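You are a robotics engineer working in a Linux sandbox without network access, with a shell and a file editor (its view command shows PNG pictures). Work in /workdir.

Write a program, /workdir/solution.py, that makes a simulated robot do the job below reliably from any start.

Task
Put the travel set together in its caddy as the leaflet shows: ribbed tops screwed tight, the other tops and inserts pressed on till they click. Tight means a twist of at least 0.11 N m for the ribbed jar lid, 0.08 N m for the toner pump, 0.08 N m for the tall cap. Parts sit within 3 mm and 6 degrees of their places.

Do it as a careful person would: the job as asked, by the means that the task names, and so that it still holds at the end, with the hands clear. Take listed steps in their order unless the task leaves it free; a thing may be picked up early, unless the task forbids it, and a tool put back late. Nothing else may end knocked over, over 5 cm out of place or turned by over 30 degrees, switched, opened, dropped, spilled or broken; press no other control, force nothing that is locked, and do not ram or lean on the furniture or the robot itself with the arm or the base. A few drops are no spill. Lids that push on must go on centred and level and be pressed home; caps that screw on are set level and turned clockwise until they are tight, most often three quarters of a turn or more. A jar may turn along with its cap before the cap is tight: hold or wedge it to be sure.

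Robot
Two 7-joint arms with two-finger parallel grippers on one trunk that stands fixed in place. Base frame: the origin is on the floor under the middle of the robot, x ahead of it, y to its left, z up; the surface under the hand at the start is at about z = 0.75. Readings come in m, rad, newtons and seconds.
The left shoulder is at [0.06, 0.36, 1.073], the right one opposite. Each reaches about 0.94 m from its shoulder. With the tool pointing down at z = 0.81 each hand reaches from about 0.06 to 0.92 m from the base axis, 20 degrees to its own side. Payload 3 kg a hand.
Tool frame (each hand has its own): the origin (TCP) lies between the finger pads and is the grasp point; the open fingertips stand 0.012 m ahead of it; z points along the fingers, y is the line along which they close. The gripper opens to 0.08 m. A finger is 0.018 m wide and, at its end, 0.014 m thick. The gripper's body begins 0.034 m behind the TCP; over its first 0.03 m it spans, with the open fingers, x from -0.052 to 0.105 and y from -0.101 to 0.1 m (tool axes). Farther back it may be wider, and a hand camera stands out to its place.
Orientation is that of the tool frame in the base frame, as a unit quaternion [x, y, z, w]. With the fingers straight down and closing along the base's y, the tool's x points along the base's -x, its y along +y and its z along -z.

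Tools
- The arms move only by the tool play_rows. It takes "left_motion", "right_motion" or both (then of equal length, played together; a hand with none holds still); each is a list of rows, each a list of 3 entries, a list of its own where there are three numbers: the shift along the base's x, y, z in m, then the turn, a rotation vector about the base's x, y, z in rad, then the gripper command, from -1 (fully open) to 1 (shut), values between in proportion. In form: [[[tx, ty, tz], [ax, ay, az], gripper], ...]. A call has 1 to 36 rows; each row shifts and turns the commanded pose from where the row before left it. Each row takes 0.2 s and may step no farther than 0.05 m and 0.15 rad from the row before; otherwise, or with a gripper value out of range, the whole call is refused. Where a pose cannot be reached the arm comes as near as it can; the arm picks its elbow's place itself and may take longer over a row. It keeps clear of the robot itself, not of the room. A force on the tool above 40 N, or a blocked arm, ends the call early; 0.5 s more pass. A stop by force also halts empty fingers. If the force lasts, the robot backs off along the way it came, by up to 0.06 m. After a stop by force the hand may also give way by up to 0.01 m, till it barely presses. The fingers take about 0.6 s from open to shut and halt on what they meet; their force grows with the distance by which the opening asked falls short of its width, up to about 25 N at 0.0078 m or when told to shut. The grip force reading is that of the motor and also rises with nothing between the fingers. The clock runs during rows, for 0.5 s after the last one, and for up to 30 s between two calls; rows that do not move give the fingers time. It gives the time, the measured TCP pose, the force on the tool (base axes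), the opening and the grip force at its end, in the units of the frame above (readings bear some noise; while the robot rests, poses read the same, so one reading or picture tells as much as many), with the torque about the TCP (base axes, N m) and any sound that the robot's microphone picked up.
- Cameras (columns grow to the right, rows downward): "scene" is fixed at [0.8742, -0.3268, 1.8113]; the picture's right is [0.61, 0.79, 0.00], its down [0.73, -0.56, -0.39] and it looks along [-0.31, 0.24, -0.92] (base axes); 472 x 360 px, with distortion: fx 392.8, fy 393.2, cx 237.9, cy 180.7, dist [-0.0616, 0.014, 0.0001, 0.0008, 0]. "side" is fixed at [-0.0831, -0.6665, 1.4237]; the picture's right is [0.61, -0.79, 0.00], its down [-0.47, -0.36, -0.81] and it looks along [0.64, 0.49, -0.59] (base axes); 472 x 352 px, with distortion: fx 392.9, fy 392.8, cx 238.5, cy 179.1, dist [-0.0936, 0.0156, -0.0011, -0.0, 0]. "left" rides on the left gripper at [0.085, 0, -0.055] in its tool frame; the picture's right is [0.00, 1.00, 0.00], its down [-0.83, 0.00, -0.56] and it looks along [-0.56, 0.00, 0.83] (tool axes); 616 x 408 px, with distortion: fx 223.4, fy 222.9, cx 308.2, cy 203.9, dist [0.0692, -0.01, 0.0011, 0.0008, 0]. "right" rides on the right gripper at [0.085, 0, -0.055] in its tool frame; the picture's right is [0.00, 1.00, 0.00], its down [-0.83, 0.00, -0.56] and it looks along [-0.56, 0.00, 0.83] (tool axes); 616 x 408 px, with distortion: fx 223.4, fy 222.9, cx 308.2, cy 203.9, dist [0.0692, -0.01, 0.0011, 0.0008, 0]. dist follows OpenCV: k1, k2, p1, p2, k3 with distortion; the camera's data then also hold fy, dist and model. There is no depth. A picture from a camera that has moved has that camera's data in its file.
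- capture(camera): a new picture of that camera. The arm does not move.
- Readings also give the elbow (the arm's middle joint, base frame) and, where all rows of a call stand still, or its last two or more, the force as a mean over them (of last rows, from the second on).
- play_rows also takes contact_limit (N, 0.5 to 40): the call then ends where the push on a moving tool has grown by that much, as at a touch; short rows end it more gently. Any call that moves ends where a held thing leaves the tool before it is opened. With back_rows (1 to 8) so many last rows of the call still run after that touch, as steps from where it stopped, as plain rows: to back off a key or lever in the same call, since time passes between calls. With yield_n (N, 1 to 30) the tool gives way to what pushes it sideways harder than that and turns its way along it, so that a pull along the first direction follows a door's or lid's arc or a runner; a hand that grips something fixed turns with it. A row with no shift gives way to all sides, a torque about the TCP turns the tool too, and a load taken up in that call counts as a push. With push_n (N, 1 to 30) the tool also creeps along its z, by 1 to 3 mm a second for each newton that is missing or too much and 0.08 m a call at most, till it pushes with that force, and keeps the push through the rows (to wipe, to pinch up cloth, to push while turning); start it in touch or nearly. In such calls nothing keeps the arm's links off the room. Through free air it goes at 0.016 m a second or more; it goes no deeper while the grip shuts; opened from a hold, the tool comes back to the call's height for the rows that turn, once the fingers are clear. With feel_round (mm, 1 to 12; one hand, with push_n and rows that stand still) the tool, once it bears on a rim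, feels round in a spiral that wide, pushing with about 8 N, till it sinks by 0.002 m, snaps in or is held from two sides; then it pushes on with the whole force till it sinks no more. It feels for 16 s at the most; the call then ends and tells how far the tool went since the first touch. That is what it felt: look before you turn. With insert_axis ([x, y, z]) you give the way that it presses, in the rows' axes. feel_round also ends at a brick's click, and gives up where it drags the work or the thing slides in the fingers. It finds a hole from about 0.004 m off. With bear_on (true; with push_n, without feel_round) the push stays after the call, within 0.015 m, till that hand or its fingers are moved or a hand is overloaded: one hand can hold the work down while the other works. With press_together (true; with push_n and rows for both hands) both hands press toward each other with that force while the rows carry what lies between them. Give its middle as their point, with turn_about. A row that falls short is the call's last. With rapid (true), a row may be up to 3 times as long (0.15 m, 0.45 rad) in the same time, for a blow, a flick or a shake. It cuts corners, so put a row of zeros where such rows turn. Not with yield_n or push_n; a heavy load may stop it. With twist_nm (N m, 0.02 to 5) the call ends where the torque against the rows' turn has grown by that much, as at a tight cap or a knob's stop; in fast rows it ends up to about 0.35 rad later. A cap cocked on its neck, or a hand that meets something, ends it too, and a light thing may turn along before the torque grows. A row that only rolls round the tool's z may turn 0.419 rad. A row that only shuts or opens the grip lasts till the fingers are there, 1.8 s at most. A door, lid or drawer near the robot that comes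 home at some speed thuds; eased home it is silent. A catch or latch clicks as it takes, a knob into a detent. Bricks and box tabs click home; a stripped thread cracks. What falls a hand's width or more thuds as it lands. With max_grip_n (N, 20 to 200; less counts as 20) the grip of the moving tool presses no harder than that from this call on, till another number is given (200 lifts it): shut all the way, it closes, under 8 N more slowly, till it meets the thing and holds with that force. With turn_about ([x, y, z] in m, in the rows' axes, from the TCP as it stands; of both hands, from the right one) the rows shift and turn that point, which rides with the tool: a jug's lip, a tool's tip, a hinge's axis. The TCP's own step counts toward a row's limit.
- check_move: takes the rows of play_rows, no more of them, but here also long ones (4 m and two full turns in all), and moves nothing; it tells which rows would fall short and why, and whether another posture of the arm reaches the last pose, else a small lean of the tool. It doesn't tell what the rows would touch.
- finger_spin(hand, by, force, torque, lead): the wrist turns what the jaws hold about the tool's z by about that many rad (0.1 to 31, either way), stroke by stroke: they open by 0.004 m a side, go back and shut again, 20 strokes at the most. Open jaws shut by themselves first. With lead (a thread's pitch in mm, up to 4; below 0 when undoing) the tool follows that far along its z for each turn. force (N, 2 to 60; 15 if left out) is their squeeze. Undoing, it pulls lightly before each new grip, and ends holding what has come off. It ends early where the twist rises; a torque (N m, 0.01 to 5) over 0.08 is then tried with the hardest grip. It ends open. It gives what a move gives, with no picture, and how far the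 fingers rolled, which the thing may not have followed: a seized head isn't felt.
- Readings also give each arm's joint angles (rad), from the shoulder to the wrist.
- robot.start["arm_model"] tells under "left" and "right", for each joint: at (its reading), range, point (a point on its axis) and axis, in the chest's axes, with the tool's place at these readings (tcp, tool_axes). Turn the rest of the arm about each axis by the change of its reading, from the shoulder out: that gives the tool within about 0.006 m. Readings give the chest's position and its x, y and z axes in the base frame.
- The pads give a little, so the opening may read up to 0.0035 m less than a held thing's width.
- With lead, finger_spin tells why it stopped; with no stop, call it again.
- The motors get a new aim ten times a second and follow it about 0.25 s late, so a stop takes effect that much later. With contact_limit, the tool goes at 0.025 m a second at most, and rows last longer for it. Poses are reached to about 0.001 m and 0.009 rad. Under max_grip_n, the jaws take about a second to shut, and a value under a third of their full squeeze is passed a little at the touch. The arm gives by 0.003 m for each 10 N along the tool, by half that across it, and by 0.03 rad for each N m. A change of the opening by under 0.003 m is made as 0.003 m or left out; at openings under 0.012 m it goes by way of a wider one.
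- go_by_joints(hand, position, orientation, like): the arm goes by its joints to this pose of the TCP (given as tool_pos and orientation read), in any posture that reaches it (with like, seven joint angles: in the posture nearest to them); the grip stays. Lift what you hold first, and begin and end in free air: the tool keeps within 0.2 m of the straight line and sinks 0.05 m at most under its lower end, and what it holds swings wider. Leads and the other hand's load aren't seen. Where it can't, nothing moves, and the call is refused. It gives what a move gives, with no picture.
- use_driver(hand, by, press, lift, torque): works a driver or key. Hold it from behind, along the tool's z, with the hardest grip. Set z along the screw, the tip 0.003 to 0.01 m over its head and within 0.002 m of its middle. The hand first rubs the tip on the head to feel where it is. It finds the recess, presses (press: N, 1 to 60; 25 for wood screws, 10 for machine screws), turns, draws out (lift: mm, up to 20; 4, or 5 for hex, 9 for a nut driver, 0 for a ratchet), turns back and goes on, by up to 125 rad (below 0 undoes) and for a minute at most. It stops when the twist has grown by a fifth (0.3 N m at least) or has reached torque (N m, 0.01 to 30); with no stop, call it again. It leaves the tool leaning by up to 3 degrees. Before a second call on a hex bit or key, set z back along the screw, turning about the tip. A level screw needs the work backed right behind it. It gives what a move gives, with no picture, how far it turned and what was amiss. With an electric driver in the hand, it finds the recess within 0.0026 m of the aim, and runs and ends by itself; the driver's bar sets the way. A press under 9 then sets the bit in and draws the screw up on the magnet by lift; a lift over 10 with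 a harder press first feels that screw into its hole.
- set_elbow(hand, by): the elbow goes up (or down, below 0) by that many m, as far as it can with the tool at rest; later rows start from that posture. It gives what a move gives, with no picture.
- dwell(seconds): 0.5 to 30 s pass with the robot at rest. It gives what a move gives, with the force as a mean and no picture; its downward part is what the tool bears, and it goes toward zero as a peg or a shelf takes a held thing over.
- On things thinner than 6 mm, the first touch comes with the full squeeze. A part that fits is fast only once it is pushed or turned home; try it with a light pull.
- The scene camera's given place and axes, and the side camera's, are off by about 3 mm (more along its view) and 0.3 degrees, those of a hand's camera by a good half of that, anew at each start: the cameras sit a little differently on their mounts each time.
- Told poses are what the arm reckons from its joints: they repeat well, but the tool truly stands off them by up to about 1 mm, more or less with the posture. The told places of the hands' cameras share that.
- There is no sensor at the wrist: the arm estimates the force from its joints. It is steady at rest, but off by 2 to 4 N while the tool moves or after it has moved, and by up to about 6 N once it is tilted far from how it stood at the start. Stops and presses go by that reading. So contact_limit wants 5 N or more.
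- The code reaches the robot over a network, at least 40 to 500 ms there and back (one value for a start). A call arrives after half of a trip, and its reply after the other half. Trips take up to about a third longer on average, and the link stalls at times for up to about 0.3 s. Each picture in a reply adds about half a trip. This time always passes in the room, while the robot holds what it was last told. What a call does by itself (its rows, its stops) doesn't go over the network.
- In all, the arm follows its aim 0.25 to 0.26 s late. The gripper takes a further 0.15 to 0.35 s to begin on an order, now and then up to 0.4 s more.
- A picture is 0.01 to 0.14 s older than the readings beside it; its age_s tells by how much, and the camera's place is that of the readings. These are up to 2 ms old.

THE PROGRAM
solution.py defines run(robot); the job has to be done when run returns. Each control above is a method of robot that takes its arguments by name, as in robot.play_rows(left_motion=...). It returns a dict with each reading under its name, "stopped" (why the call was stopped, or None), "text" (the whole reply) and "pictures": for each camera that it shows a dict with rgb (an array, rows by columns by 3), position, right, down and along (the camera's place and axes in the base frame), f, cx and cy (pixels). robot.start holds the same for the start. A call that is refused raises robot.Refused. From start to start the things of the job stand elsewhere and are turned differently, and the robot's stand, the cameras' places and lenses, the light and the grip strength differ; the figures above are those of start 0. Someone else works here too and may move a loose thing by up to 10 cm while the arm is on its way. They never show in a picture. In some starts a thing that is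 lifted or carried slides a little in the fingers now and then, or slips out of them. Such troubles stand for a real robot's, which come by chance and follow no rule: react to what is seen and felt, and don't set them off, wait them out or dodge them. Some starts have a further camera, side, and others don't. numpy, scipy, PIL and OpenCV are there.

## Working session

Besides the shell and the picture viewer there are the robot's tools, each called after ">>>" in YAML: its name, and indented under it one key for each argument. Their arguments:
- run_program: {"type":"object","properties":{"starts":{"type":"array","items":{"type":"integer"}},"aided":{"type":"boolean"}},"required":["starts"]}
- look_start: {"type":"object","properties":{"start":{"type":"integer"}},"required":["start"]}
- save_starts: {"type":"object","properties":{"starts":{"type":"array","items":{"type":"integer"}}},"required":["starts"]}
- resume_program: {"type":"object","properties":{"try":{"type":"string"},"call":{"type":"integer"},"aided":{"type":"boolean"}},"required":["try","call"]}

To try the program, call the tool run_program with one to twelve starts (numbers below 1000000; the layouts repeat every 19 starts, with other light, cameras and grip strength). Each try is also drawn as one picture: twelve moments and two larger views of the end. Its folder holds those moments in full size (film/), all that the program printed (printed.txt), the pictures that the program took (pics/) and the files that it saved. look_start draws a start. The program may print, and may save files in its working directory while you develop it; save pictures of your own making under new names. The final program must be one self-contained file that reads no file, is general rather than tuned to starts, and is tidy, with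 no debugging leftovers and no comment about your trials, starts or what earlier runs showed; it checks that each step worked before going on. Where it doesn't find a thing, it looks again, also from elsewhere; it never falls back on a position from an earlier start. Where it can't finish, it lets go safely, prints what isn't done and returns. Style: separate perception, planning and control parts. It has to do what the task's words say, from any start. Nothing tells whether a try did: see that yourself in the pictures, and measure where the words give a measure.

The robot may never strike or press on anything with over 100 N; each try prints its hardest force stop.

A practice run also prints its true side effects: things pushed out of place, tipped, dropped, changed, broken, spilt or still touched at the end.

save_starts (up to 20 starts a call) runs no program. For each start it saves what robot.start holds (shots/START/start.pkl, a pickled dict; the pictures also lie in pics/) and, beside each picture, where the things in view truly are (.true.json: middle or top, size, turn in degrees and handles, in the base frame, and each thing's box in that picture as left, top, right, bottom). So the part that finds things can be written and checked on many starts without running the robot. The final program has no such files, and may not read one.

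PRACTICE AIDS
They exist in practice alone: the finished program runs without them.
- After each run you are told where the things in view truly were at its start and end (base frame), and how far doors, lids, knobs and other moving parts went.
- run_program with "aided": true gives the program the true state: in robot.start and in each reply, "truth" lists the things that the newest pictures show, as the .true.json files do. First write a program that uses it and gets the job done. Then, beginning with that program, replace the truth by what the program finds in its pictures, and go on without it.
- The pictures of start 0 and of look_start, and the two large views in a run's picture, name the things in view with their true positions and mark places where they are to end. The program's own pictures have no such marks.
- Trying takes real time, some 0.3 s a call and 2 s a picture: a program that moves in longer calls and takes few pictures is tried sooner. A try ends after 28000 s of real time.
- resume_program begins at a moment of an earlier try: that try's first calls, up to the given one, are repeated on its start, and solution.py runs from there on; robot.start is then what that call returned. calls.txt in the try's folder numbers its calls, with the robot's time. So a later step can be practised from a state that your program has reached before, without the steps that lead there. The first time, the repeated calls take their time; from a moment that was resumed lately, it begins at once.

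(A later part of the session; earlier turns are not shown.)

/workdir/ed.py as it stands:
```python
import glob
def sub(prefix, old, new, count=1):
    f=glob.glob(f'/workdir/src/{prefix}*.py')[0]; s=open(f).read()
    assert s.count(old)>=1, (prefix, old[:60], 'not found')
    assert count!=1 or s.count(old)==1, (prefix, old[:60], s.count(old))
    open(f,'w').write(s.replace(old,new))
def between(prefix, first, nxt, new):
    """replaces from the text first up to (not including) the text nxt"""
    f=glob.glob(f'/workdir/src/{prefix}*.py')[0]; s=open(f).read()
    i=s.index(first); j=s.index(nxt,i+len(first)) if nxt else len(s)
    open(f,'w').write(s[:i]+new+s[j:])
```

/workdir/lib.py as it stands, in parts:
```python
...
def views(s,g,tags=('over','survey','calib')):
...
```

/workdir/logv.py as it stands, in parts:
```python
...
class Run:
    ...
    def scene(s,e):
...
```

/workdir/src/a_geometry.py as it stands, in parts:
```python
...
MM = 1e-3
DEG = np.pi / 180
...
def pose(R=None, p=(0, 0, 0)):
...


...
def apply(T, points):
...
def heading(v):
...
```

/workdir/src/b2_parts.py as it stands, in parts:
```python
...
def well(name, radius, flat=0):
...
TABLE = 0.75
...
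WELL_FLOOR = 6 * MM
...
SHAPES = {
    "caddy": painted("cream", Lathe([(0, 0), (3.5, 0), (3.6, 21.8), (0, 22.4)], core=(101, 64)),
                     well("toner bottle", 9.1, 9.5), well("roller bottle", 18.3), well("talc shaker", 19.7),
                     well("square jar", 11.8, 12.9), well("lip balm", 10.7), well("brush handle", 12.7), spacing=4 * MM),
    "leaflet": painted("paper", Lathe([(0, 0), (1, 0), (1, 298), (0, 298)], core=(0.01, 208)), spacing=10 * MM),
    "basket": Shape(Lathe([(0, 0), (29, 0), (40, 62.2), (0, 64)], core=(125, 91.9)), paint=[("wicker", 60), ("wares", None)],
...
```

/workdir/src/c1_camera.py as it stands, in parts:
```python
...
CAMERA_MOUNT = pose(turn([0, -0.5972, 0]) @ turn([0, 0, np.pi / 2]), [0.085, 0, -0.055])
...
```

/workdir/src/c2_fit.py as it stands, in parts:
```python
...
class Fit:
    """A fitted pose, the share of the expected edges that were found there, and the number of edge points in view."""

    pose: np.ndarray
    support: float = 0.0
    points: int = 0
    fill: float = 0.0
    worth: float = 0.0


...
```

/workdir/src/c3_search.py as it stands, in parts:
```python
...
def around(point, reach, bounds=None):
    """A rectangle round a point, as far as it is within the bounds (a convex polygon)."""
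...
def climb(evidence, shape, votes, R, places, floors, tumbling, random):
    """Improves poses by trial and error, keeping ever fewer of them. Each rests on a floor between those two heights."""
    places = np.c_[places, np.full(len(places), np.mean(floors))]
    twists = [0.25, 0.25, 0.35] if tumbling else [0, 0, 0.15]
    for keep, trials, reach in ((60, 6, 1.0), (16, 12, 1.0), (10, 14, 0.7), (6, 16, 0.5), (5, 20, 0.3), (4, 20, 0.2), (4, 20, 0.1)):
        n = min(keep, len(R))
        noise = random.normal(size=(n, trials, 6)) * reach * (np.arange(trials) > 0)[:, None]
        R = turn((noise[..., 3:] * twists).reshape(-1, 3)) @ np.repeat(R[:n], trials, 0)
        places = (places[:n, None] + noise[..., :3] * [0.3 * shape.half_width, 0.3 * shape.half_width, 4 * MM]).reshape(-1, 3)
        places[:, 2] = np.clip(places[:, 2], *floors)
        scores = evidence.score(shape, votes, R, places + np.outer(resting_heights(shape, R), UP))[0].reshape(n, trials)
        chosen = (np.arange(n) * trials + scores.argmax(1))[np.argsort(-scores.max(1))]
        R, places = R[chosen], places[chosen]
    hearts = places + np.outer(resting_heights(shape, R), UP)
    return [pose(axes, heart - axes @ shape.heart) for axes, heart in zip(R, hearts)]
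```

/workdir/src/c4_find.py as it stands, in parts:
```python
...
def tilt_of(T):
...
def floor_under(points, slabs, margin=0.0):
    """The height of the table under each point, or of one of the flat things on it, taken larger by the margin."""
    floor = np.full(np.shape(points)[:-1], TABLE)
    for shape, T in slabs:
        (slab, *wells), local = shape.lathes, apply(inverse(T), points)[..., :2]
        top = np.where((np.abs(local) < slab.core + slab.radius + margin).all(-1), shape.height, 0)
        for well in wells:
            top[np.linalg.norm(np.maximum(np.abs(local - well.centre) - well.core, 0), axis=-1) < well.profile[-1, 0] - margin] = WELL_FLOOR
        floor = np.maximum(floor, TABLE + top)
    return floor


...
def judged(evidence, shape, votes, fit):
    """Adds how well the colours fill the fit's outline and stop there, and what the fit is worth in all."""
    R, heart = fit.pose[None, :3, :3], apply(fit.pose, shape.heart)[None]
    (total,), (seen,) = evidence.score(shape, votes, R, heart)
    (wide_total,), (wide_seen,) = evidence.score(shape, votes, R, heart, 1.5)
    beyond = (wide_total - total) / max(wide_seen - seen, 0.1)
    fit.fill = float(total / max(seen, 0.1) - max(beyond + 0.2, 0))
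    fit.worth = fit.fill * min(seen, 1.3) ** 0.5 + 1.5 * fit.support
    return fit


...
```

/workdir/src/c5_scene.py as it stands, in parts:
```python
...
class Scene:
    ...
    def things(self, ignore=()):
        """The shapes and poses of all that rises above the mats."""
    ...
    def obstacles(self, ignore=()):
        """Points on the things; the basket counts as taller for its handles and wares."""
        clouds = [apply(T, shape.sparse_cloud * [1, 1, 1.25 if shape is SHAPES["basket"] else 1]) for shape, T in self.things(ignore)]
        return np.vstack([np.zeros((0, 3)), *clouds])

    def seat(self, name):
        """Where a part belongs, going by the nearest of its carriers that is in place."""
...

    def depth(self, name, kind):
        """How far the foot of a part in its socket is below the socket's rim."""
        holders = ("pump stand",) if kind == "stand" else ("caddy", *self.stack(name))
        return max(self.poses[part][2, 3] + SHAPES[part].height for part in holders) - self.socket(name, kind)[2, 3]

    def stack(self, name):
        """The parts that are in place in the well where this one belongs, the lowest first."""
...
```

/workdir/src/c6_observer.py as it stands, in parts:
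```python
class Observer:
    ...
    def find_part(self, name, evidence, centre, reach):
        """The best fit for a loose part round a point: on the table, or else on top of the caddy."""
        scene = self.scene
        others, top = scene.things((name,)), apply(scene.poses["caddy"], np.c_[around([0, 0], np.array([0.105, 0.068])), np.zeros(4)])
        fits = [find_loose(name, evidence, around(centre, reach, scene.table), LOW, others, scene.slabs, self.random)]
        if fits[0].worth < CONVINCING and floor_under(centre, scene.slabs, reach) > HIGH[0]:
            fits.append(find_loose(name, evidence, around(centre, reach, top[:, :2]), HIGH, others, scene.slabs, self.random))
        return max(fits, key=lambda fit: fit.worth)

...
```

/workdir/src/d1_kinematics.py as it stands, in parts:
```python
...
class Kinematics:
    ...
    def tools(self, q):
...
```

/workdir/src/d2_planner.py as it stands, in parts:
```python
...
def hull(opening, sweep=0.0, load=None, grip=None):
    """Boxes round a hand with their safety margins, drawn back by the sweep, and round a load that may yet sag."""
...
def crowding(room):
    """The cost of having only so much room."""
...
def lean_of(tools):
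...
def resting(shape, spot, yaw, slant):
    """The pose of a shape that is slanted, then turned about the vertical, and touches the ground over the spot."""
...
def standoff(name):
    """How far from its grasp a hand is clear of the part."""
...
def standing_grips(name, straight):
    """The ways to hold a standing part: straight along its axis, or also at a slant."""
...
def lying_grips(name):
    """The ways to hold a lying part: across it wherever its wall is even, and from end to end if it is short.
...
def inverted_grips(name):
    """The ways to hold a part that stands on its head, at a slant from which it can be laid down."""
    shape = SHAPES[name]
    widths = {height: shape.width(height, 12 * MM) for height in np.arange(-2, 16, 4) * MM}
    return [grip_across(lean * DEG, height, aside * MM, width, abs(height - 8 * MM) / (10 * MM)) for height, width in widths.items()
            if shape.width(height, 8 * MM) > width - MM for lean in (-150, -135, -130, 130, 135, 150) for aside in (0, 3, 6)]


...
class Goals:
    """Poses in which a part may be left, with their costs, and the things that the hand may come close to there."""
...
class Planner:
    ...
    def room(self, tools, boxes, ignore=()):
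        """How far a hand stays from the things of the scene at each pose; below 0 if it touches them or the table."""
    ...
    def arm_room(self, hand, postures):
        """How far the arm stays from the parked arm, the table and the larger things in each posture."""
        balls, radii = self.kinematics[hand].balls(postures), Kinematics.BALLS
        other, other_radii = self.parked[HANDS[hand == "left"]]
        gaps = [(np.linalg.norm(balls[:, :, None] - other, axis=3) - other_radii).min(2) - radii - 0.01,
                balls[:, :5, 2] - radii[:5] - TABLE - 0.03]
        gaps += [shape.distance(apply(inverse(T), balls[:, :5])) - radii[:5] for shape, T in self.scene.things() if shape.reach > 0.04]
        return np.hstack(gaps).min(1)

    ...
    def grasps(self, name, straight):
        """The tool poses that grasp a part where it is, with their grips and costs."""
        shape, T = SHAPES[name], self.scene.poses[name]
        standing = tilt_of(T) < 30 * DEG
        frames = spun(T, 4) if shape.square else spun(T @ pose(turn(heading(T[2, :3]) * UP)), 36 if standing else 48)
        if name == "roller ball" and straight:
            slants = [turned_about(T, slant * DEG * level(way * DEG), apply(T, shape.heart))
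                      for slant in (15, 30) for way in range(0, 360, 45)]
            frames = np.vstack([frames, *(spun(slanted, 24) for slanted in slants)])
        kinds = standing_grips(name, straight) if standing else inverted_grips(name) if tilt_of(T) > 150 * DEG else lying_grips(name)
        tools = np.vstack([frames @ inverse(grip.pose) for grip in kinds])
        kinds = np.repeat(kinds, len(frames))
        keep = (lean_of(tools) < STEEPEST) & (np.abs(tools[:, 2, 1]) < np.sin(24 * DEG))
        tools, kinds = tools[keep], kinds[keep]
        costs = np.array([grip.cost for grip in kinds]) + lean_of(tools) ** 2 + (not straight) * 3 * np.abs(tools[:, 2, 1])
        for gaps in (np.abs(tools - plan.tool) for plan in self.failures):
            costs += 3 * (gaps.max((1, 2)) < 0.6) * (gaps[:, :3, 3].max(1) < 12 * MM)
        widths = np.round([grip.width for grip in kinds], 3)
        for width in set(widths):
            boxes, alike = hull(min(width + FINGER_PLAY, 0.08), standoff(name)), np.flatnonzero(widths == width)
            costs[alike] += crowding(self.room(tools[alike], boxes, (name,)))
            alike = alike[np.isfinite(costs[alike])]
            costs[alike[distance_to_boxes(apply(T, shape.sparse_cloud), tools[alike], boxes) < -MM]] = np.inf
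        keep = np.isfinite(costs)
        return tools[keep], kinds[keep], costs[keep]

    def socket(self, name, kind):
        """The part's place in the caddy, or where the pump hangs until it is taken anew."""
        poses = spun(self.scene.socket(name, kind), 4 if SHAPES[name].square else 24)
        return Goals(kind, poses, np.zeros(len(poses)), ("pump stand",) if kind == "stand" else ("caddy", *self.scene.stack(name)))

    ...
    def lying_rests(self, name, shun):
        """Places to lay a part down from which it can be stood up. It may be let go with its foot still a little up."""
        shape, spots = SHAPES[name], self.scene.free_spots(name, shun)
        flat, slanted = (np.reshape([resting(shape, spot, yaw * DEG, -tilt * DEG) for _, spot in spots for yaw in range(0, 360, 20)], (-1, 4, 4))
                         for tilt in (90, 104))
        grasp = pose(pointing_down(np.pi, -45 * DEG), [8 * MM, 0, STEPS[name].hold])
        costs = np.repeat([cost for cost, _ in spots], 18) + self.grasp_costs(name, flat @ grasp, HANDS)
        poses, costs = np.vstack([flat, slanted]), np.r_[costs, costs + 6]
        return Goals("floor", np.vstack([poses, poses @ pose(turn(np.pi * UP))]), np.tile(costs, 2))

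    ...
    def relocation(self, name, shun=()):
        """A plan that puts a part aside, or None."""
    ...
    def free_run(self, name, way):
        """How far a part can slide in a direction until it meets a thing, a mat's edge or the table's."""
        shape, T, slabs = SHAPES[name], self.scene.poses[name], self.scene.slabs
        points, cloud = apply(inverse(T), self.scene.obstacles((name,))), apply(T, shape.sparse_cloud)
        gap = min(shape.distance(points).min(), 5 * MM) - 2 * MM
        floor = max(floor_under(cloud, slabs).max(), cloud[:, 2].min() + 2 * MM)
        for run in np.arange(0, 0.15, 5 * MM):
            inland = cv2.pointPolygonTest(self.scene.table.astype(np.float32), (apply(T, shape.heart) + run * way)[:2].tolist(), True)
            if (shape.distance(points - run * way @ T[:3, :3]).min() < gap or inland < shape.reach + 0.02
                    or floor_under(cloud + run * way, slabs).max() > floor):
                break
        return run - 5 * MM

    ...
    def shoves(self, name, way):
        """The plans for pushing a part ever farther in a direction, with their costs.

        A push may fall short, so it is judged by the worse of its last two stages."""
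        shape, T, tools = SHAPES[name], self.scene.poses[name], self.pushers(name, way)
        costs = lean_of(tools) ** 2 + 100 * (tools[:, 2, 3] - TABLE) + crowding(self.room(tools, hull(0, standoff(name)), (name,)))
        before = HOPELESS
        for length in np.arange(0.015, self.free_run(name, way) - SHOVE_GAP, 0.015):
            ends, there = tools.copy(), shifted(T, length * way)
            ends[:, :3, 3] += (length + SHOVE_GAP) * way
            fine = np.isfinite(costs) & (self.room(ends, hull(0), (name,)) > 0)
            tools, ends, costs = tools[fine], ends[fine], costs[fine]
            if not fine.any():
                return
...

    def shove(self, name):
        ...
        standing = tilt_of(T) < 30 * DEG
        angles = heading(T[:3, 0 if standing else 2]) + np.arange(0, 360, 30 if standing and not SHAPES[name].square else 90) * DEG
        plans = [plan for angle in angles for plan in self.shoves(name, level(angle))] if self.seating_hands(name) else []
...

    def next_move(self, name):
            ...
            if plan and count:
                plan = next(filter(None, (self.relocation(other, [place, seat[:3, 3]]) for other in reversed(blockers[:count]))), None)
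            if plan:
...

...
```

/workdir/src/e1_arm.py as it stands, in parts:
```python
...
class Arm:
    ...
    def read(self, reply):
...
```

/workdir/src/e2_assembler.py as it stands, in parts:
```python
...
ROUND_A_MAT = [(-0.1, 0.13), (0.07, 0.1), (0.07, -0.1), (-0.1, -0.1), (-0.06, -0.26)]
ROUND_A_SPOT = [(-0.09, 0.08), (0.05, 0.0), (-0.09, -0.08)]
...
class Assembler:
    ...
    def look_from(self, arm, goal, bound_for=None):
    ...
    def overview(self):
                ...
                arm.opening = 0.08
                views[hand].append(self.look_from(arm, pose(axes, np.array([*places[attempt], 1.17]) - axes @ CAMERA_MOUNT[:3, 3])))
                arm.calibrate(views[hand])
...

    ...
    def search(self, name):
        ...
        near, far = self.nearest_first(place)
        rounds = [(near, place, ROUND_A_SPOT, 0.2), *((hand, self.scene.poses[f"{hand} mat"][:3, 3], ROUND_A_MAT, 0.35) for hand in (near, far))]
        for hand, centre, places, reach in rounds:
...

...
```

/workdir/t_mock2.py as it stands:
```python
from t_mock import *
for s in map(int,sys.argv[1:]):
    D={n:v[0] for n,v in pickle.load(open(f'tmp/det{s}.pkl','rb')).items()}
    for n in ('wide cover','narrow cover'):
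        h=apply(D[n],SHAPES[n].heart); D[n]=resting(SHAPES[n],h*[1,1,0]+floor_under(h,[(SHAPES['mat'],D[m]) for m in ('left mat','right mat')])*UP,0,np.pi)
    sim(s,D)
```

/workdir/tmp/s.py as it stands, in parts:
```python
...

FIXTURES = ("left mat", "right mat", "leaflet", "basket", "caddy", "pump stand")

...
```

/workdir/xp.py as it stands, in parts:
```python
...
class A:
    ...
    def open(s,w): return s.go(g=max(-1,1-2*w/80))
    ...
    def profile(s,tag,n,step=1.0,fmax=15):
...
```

```bash
cd /workdir && python - <<'E'
from ed import *
sub("c2", "    fill: float = 0.0\n", "")
sub("c4", '''    fit.fill = float(total / max(seen, 0.1) - max(beyond + 0.2, 0))
    fit.worth = fit.fill *''', '''    fill = float(total / max(seen, 0.1) - max(beyond + 0.2, 0))
    fit.worth = fill *''')
sub("c4", '''    """Adds how well the colours fill the fit's outline and stop there, and what the fit is worth in all."""''',
 '''    """Adds what a fit is worth: by its edges, and by how well the colours fill its outline and stop there."""''')
sub("c3", '''    for keep, trials, reach in ((60, 6, 1.0), (16, 12, 1.0), (10, 14, 0.7), (6, 16, 0.5), (5, 20, 0.3), (4, 20, 0.2), (4, 20, 0.1)):''',
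'''    stages = (60, 6, 1.0), (16, 12, 1.0), (10, 14, 0.7), (6, 16, 0.5), (5, 20, 0.3), (4, 20, 0.2), (4, 20, 0.1)
    for keep, trials, reach in stages:''')
sub("c4", '''            top[np.linalg.norm(np.maximum(np.abs(local - well.centre) - well.core, 0), axis=-1) < well.profile[-1, 0] - margin] = WELL_FLOOR''',
'''            from_core = np.linalg.norm(np.maximum(np.abs(local - well.centre) - well.core, 0), axis=-1)
            top[from_core < well.profile[-1, 0] - margin] = WELL_FLOOR''')
sub("c5", '''[1, 1, 1.25 if shape is SHAPES["basket"] else 1]) for shape, T in self.things(ignore)]''', '''[1, 1, 1.25 if shape is SHAPES["basket"] else 1])
                  for shape, T in self.things(ignore)]''')
sub("c6", '''        others, top = scene.things((name,)), apply(scene.poses["caddy"], np.c_[around([0, 0], np.array([0.105, 0.068])), np.zeros(4)])''',
'''        others = scene.things((name,))
        top = apply(scene.poses["caddy"], np.c_[around([0, 0], np.array([0.105, 0.068])), np.zeros(4)])''')
sub("d2", '''abs(height - 8 * MM) / (10 * MM)) for height, width in widths.items()
            if shape.width(height, 8 * MM) > width - MM for lean in''', '''abs(height - 8 * MM) / (10 * MM))
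            for height, width in widths.items() if shape.width(height, 8 * MM) > width - MM
            for lean in''')
sub("d2", '''- radii[:5] for shape, T in self.scene.things() if shape.reach > 0.04]''', '''- radii[:5]
                 for shape, T in self.scene.things() if shape.reach > 0.04]''')
sub("d2", '''        kinds = standing_grips(name, straight) if standing else inverted_grips(name) if tilt_of(T) > 150 * DEG else lying_grips(name)''',
'''        inverted = tilt_of(T) > 150 * DEG
        kinds = standing_grips(name, straight) if standing else inverted_grips(name) if inverted else lying_grips(name)''')
sub("d2", '''        return Goals(kind, poses, np.zeros(len(poses)), ("pump stand",) if kind == "stand" else ("caddy", *self.scene.stack(name)))''',
'''        return Goals(kind, poses, np.zeros(len(poses)), self.scene.holders(name, kind))''')
sub("c5", '''    def depth(self, name, kind):
        """How far the foot of a part in its socket is below the socket's rim."""
        holders = ("pump stand",) if kind == "stand" else ("caddy", *self.stack(name))
        return max(self.poses[part][2, 3] + SHAPES[part].height for part in holders) - self.socket(name, kind)[2, 3]''',
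'''    def holders(self, name, kind):
        """The things that make up the socket of a part."""
        return ("pump stand",) if kind == "stand" else ("caddy", *self.stack(name))

    def depth(self, name, kind):
        """How far the foot of a part in its socket is below the socket's rim."""
        rim = max(self.poses[part][2, 3] + SHAPES[part].height for part in self.holders(name, kind))
        return rim - self.socket(name, kind)[2, 3]''')
sub("d2", '''        flat, slanted = (np.reshape([resting(shape, spot, yaw * DEG, -tilt * DEG) for _, spot in spots for yaw in range(0, 360, 20)], (-1, 4, 4))
                         for tilt in (90, 104))''', '''        places = [(spot, yaw * DEG) for _, spot in spots for yaw in range(0, 360, 20)]
        flat, slanted = (np.reshape([resting(shape, *place, -tilt * DEG) for place in places], (-1, 4, 4)) for tilt in (90, 104))''')
sub("d2", '''            inland = cv2.pointPolygonTest(self.scene.table.astype(np.float32), (apply(T, shape.heart) + run * way)[:2].tolist(), True)''',
'''            heart = apply(T, shape.heart) + run * way
            inland = cv2.pointPolygonTest(self.scene.table.astype(np.float32), heart[:2].tolist(), True)''')
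sub("d2", '''        costs = lean_of(tools) ** 2 + 100 * (tools[:, 2, 3] - TABLE) + crowding(self.room(tools, hull(0, standoff(name)), (name,)))''',
'''        room = self.room(tools, hull(0, standoff(name)), (name,))
        costs = lean_of(tools) ** 2 + 100 * (tools[:, 2, 3] - TABLE) + crowding(room)''')
sub("d2", '''        angles = heading(T[:3, 0 if standing else 2]) + np.arange(0, 360, 30 if standing and not SHAPES[name].square else 90) * DEG''',
'''        apiece = 30 if standing and not SHAPES[name].square else 90
        angles = heading(T[:3, 0 if standing else 2]) + np.arange(0, 360, apiece) * DEG''')
sub("d2", '''                plan = next(filter(None, (self.relocation(other, [place, seat[:3, 3]]) for other in reversed(blockers[:count]))), None)''',
'''                plans = (self.relocation(other, [place, seat[:3, 3]]) for other in reversed(blockers[:count]))
                plan = next(filter(None, plans), None)''')
sub("e2", '''                views[hand].append(self.look_from(arm, pose(axes, np.array([*places[attempt], 1.17]) - axes @ CAMERA_MOUNT[:3, 3])))''',
'''                eye = np.array([*places[attempt], 1.17])
                views[hand].append(self.look_from(arm, pose(axes, eye - axes @ CAMERA_MOUNT[:3, 3])))''')
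sub("e2", '''        rounds = [(near, place, ROUND_A_SPOT, 0.2), *((hand, self.scene.poses[f"{hand} mat"][:3, 3], ROUND_A_MAT, 0.35) for hand in (near, far))]''',
'''        rounds = [(near, place, ROUND_A_SPOT, 0.2)]
        rounds += [(hand, self.scene.poses[f"{hand} mat"][:3, 3], ROUND_A_MAT, 0.35) for hand in (near, far)]''')
E
awk 'length($0) > 130 {print FILENAME":"FNR": "$0}' src/*.py; grep -n "\.fill\b" z_dev.py t_*.py summ.py logv.py | head -5; cat mock_all.sh; (timeout 570 bash mock_all.sh 2>&1 | cut -c1-200 | tail -30)
```

```text
t_conf.py:12:        print(r,e['call'],name,e.get('result'),'worth %.2f fill %.2f sup %.2f n %d'%(fit.worth,fit.fill,fit.support,fit.points),err(e,name,fit.pose),'moved %.1f'%(apart(shape,fit.pose,before)*1e3),'cov %.2f'%coverage(O.evidence(views[-1:],(name,)),shape,fit.pose),flush=True)
t_det.py:31:                g=find_loose(n,E,around(t['centre'],0.008),others,[F[k+' mat'].pose for k in HANDS],rng); print('   true',s,n,'sup %.2f fill %.2f worth %.2f vs %.2f'%(g.support,g.fill,g.worth,f.worth),(apply(g.pose,SHAPES[n].middle)-t['centre'])*1000)
t_det.py:38:            if np.abs(e).max()>3 or (abs(dt)>5 and n!='roller ball'): bad.append('%s e=%s tilt %.0f/%d sup %.2f fill %.2f'%(n,e.round(0),tilt_of(f.pose)/DEG,TT[n]['tilt'],f.support,f.fill))
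t_det.py:39:        elif f.support<(0.45 if n in LOOSE_ORDER else 0.33) or (f.fill<0.3 and n!='pump stand'): bad.append('%s? sup %.2f fill %.2f'%(n,f.support,f.fill))
t_det.py:41:    pickle.dump({n:(f.pose,f.support,f.fill) for n,f in F.items()},open(f'tmp/det{s}.pkl','wb'))
export OMP_NUM_THREADS=1 OPENBLAS_NUM_THREADS=1
(python t_mock.py 0 2 3 4 5 7 9 10 11 12 > tmp/o1 2>&1 &  python t_mock.py 13 14 15 16 17 18 20 25 27 > tmp/o2 2>&1; wait); cat tmp/o1 tmp/o2 | cut -c1-520
0 cpu 0 t 29 pics 4 jumps 0 LEFT ['brush handle', 'lip balm', 'square jar', 'brush head', 'cream refill', 'wide cover', 'balm cap', 'jar lid', 'talc shaker', 'roller bottle', 'toner bottle', 'sifter',
2 cpu 0 t 30 pics 4 jumps 0 LEFT ['brush handle', 'lip balm', 'square jar', 'brush head', 'cream refill', 'wide cover', 'balm cap', 'jar lid', 'talc shaker', 'roller bottle', 'toner bottle', 'sifter',
3 cpu 0 t 29 pics 4 jumps 0 LEFT ['brush handle', 'lip balm', 'square jar', 'brush head', 'cream refill', 'wide cover', 'balm cap', 'jar lid', 'talc shaker', 'roller bottle', 'toner bottle', 'sifter',
4 cpu 0 t 29 pics 4 jumps 0 LEFT ['brush handle', 'lip balm', 'square jar', 'brush head', 'cream refill', 'wide cover', 'balm cap', 'jar lid', 'talc shaker', 'roller bottle', 'toner bottle', 'sifter',
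5 cpu 0 t 30 pics 4 jumps 0 LEFT ['brush handle', 'lip balm', 'square jar', 'brush head', 'cream refill', 'wide cover', 'balm cap', 'jar lid', 'talc shaker', 'roller bottle', 'toner bottle', 'sifter',
7 cpu 0 t 30 pics 4 jumps 0 LEFT ['brush handle', 'lip balm', 'square jar', 'brush head', 'cream refill', 'wide cover', 'balm cap', 'jar lid', 'talc shaker', 'roller bottle', 'toner bottle', 'sifter',
9 cpu 0 t 29 pics 4 jumps 0 LEFT ['brush handle', 'lip balm', 'square jar', 'brush head', 'cream refill', 'wide cover', 'balm cap', 'jar lid', 'talc shaker', 'roller bottle', 'toner bottle', 'sifter',
10 cpu 0 t 29 pics 4 jumps 0 LEFT ['brush handle', 'lip balm', 'square jar', 'brush head', 'cream refill', 'wide cover', 'balm cap', 'jar lid', 'talc shaker', 'roller bottle', 'toner bottle', 'sifter'
11 cpu 0 t 29 pics 4 jumps 0 LEFT ['brush handle', 'lip balm', 'square jar', 'brush head', 'cream refill', 'wide cover', 'balm cap', 'jar lid', 'talc shaker', 'roller bottle', 'toner bottle', 'sifter'
12 cpu 0 t 29 pics 4 jumps 0 LEFT ['brush handle', 'lip balm', 'square jar', 'brush head', 'cream refill', 'wide cover', 'balm cap', 'jar lid', 'talc shaker', 'roller bottle', 'toner bottle', 'sifter'
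13 cpu 0 t 29 pics 4 jumps 0 LEFT ['brush handle', 'lip balm', 'square jar', 'brush head', 'cream refill', 'wide cover', 'balm cap', 'jar lid', 'talc shaker', 'roller bottle', 'toner bottle', 'sifter'
14 cpu 0 t 29 pics 4 jumps 0 LEFT ['brush handle', 'lip balm', 'square jar', 'brush head', 'cream refill', 'wide cover', 'balm cap', 'jar lid', 'talc shaker', 'roller bottle', 'toner bottle', 'sifter'
15 cpu 0 t 29 pics 4 jumps 0 LEFT ['brush handle', 'lip balm', 'square jar', 'brush head', 'cream refill', 'wide cover', 'balm cap', 'jar lid', 'talc shaker', 'roller bottle', 'toner bottle', 'sifter'
16 cpu 0 t 29 pics 4 jumps 0 LEFT ['brush handle', 'lip balm', 'square jar', 'brush head', 'cream refill', 'wide cover', 'balm cap', 'jar lid', 'talc shaker', 'roller bottle', 'toner bottle', 'sifter'
17 cpu 0 t 29 pics 4 jumps 0 LEFT ['brush handle', 'lip balm', 'square jar', 'brush head', 'cream refill', 'wide cover', 'balm cap', 'jar lid', 'talc shaker', 'roller bottle', 'toner bottle', 'sifter'
18 cpu 0 t 29 pics 4 jumps 0 LEFT ['brush handle', 'lip balm', 'square jar', 'brush head', 'cream refill', 'wide cover', 'balm cap', 'jar lid', 'talc shaker', 'roller bottle', 'toner bottle', 'sifter'
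20 cpu 0 t 29 pics 4 jumps 0 LEFT ['brush handle', 'lip balm', 'square jar', 'brush head', 'cream refill', 'wide cover', 'balm cap', 'jar lid', 'talc shaker', 'roller bottle', 'toner bottle', 'sifter'
25 cpu 0 t 30 pics 4 jumps 0 LEFT ['brush handle', 'lip balm', 'square jar', 'brush head', 'cream refill', 'wide cover', 'balm cap', 'jar lid', 'talc shaker', 'roller bottle', 'toner bottle', 'sifter'
27 cpu 0 t 29 pics 4 jumps 0 LEFT ['brush handle', 'lip balm', 'square jar', 'brush head', 'cream refill', 'wide cover', 'balm cap', 'jar lid', 'talc shaker', 'roller bottle', 'toner bottle', 'sifter'
```

```bash
cd /workdir && head -1 tmp/o1 | cut -c300-900; grep -n "Fit(" t_mock.py t_mock2.py src/*.py | cut -c1-200
```

```text
  SETBACK: NAME 'FIXTURES' IS NOT DEFINED. | SETBACK: NAME 'FIXTURES' IS NOT DEFINED. | NOT DONE: BRUSH HANDLE, LIP BALM, SQUARE JAR, BRUSH HEAD, CREAM REFILL, WIDE COVER, BALM CAP, JAR LID, TALC SHAKER, ROLLER BOTTLE, TONER BOTTLE, SIFTER, BALL HOLDER, TONER PUMP, TALC CAP, ROLLER BALL, PUMP BUTTON, TALL CAP, NARROW COVER.
src/c2_fit.py:75:                return Fit(T)
src/c2_fit.py:91:    return Fit(T, float((share * found * close).sum() / share.sum()), len(gap))
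```

```bash
cd /workdir && grep -n "FIXTURES\|box_distance" *.py | grep -v "^solution" | cut -c1-140; python - <<'E'
s=open('t_mock.py').read()
s=s.replace("FIXTURES",'("left mat", "right mat", "leaflet", "basket", "caddy", "pump stand")')
open('t_mock.py','w').write(s)
E
(timeout 575 bash mock_all.sh 2>&1 | cut -c1-130 | tail -30)
```

```text
t_flip.py:11:        S=Scene(); S.poses.update({n:D[n] for n in FIXTURES}); S.table,S.bare=pickle.load(open(f'tmp/bare{s}.pkl','rb')); P=Pla
t_mock.py:46:    def fixtures(v): S.poses.update({n:D[n] for n in FIXTURES}); S.table,S.bare=pickle.load(open(f'tmp/bare{s}.pkl','rb')); ret
0 cpu 23 t 893 pics 113 jumps 8   balm cap:l 87>0f w20 5cm | toner pump:r 90>0s w27 16cm | slow toner pump 100 | THE TRAVEL SET IS
2 cpu 16 t 815 pics 108 jumps 3   slow jar lid 91 | toner pump:r 89>0s w27 6cm | slow toner pump 99 | THE TRAVEL SET IS COMPLETE.
3 cpu 26 t 929 pics 114 jumps 10   slow jar lid 94 | toner pump:r 90>0s w27 3cm | slow toner pump 100 | narrow cover:l 91>90f w26 
4 cpu 40 t 961 pics 120 jumps 6   brush handle:r 91>90f w54 9cm | brush handle:r 90>0f w23 14cm | toner bottle:l 71>0f w35 9cm | t
5 cpu 80 t 960 pics 120 jumps 7   wide cover:r 63>90f w32 16cm | wide cover:r 90>0f w32 6cm | balm cap:l 0>0f w20 9cm | slow jar l
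7 cpu 30 t 964 pics 114 jumps 5   slow jar lid 124 | toner pump:l 89>90f w3 31cm | toner pump:r 90>0s w27 21cm | slow toner pump 9
9 cpu 58 t 979 pics 120 jumps 10   slow jar lid 90 | roller bottle:l 89>90f w34 11cm | roller bottle:r 90>0f w34 4cm | sifter:r 0>
10 cpu 19 t 862 pics 111 jumps 5   toner pump:l 90>90f w27 6cm | toner pump:r 90>0s w27 12cm | slow toner pump 98 | THE TRAVEL SET
11 cpu 56 t 942 pics 116 jumps 7   brush handle:r 50>0f w23 34cm | balm cap:l 87>0f w20 8cm | slow jar lid 90 | toner pump:l 90>0s
12 cpu 25 t 936 pics 117 jumps 7   tight balm cap 0.5 | roller bottle:l 68>0f w34 15cm | tight roller bottle 0.7 | toner pump:l 84
13 cpu 30 t 946 pics 123 jumps 11   brush handle:r 90>90f w54 34cm | brush handle:r 90>0f w23 11cm | brush head:r 0>0f w31 15cm | 
14 cpu 20 t 876 pics 114 jumps 5   roller ball:r 0>0f w20 23cm | tight roller ball 0.1 | ball holder:l 15>0f w26 4cm | toner pump:
15 cpu 29 t 907 pics 115 jumps 7   tight square jar 0.4 | slow jar lid 93 | toner pump:l 103>90f w27 14cm | toner pump:l 90>0n w27
16 cpu 36 t 908 pics 113 jumps 5   balm cap:l 85>0f w20 5cm | slow jar lid 97 | toner pump:l 89>0s w27 13cm | slow toner pump 92 |
17 cpu 40 t 979 pics 119 jumps 8   lip balm:r 90>90f w19 56cm | lip balm:r 90>0f w19 2cm | balm cap:l 87>0f w20 20cm | slow jar li
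18 cpu 18 t 854 pics 108 jumps 3   slow jar lid 91 | toner pump:l 94>0s w27 5cm | slow toner pump 90 | THE TRAVEL SET IS COMPLETE.
20 cpu 20 t 884 pics 111 jumps 4   toner pump:l 89>90f w3 14cm | toner pump:l 90>0s w27 19cm | slow toner pump 92 | THE TRAVEL SET
25 cpu 62 t 938 pics 117 jumps 6   toner bottle:l 0>0f w35 23cm | tight square jar 1.7 | talc shaker:r 58>0f w38 36cm | toner pump
27 cpu 34 t 949 pics 114 jumps 9   tight square jar 1.8 | slow jar lid 91 | toner pump:l 88>90f w27 23cm | toner pump:r 90>0s w27 
```

```bash
cd /workdir && cat tmp/o1 tmp/o2 | grep -c "THE TRAVEL SET IS COMPLETE"; cat tmp/o1 tmp/o2 | grep -c SETBACK; cat src/*.py > solution.py; cp solution.py tmp/final_A.py; python -c "import ast;ast.parse(open('solution.py').read())"; wc solution.py
```

```text
19
0
  2834  18747 149907 solution.py
```

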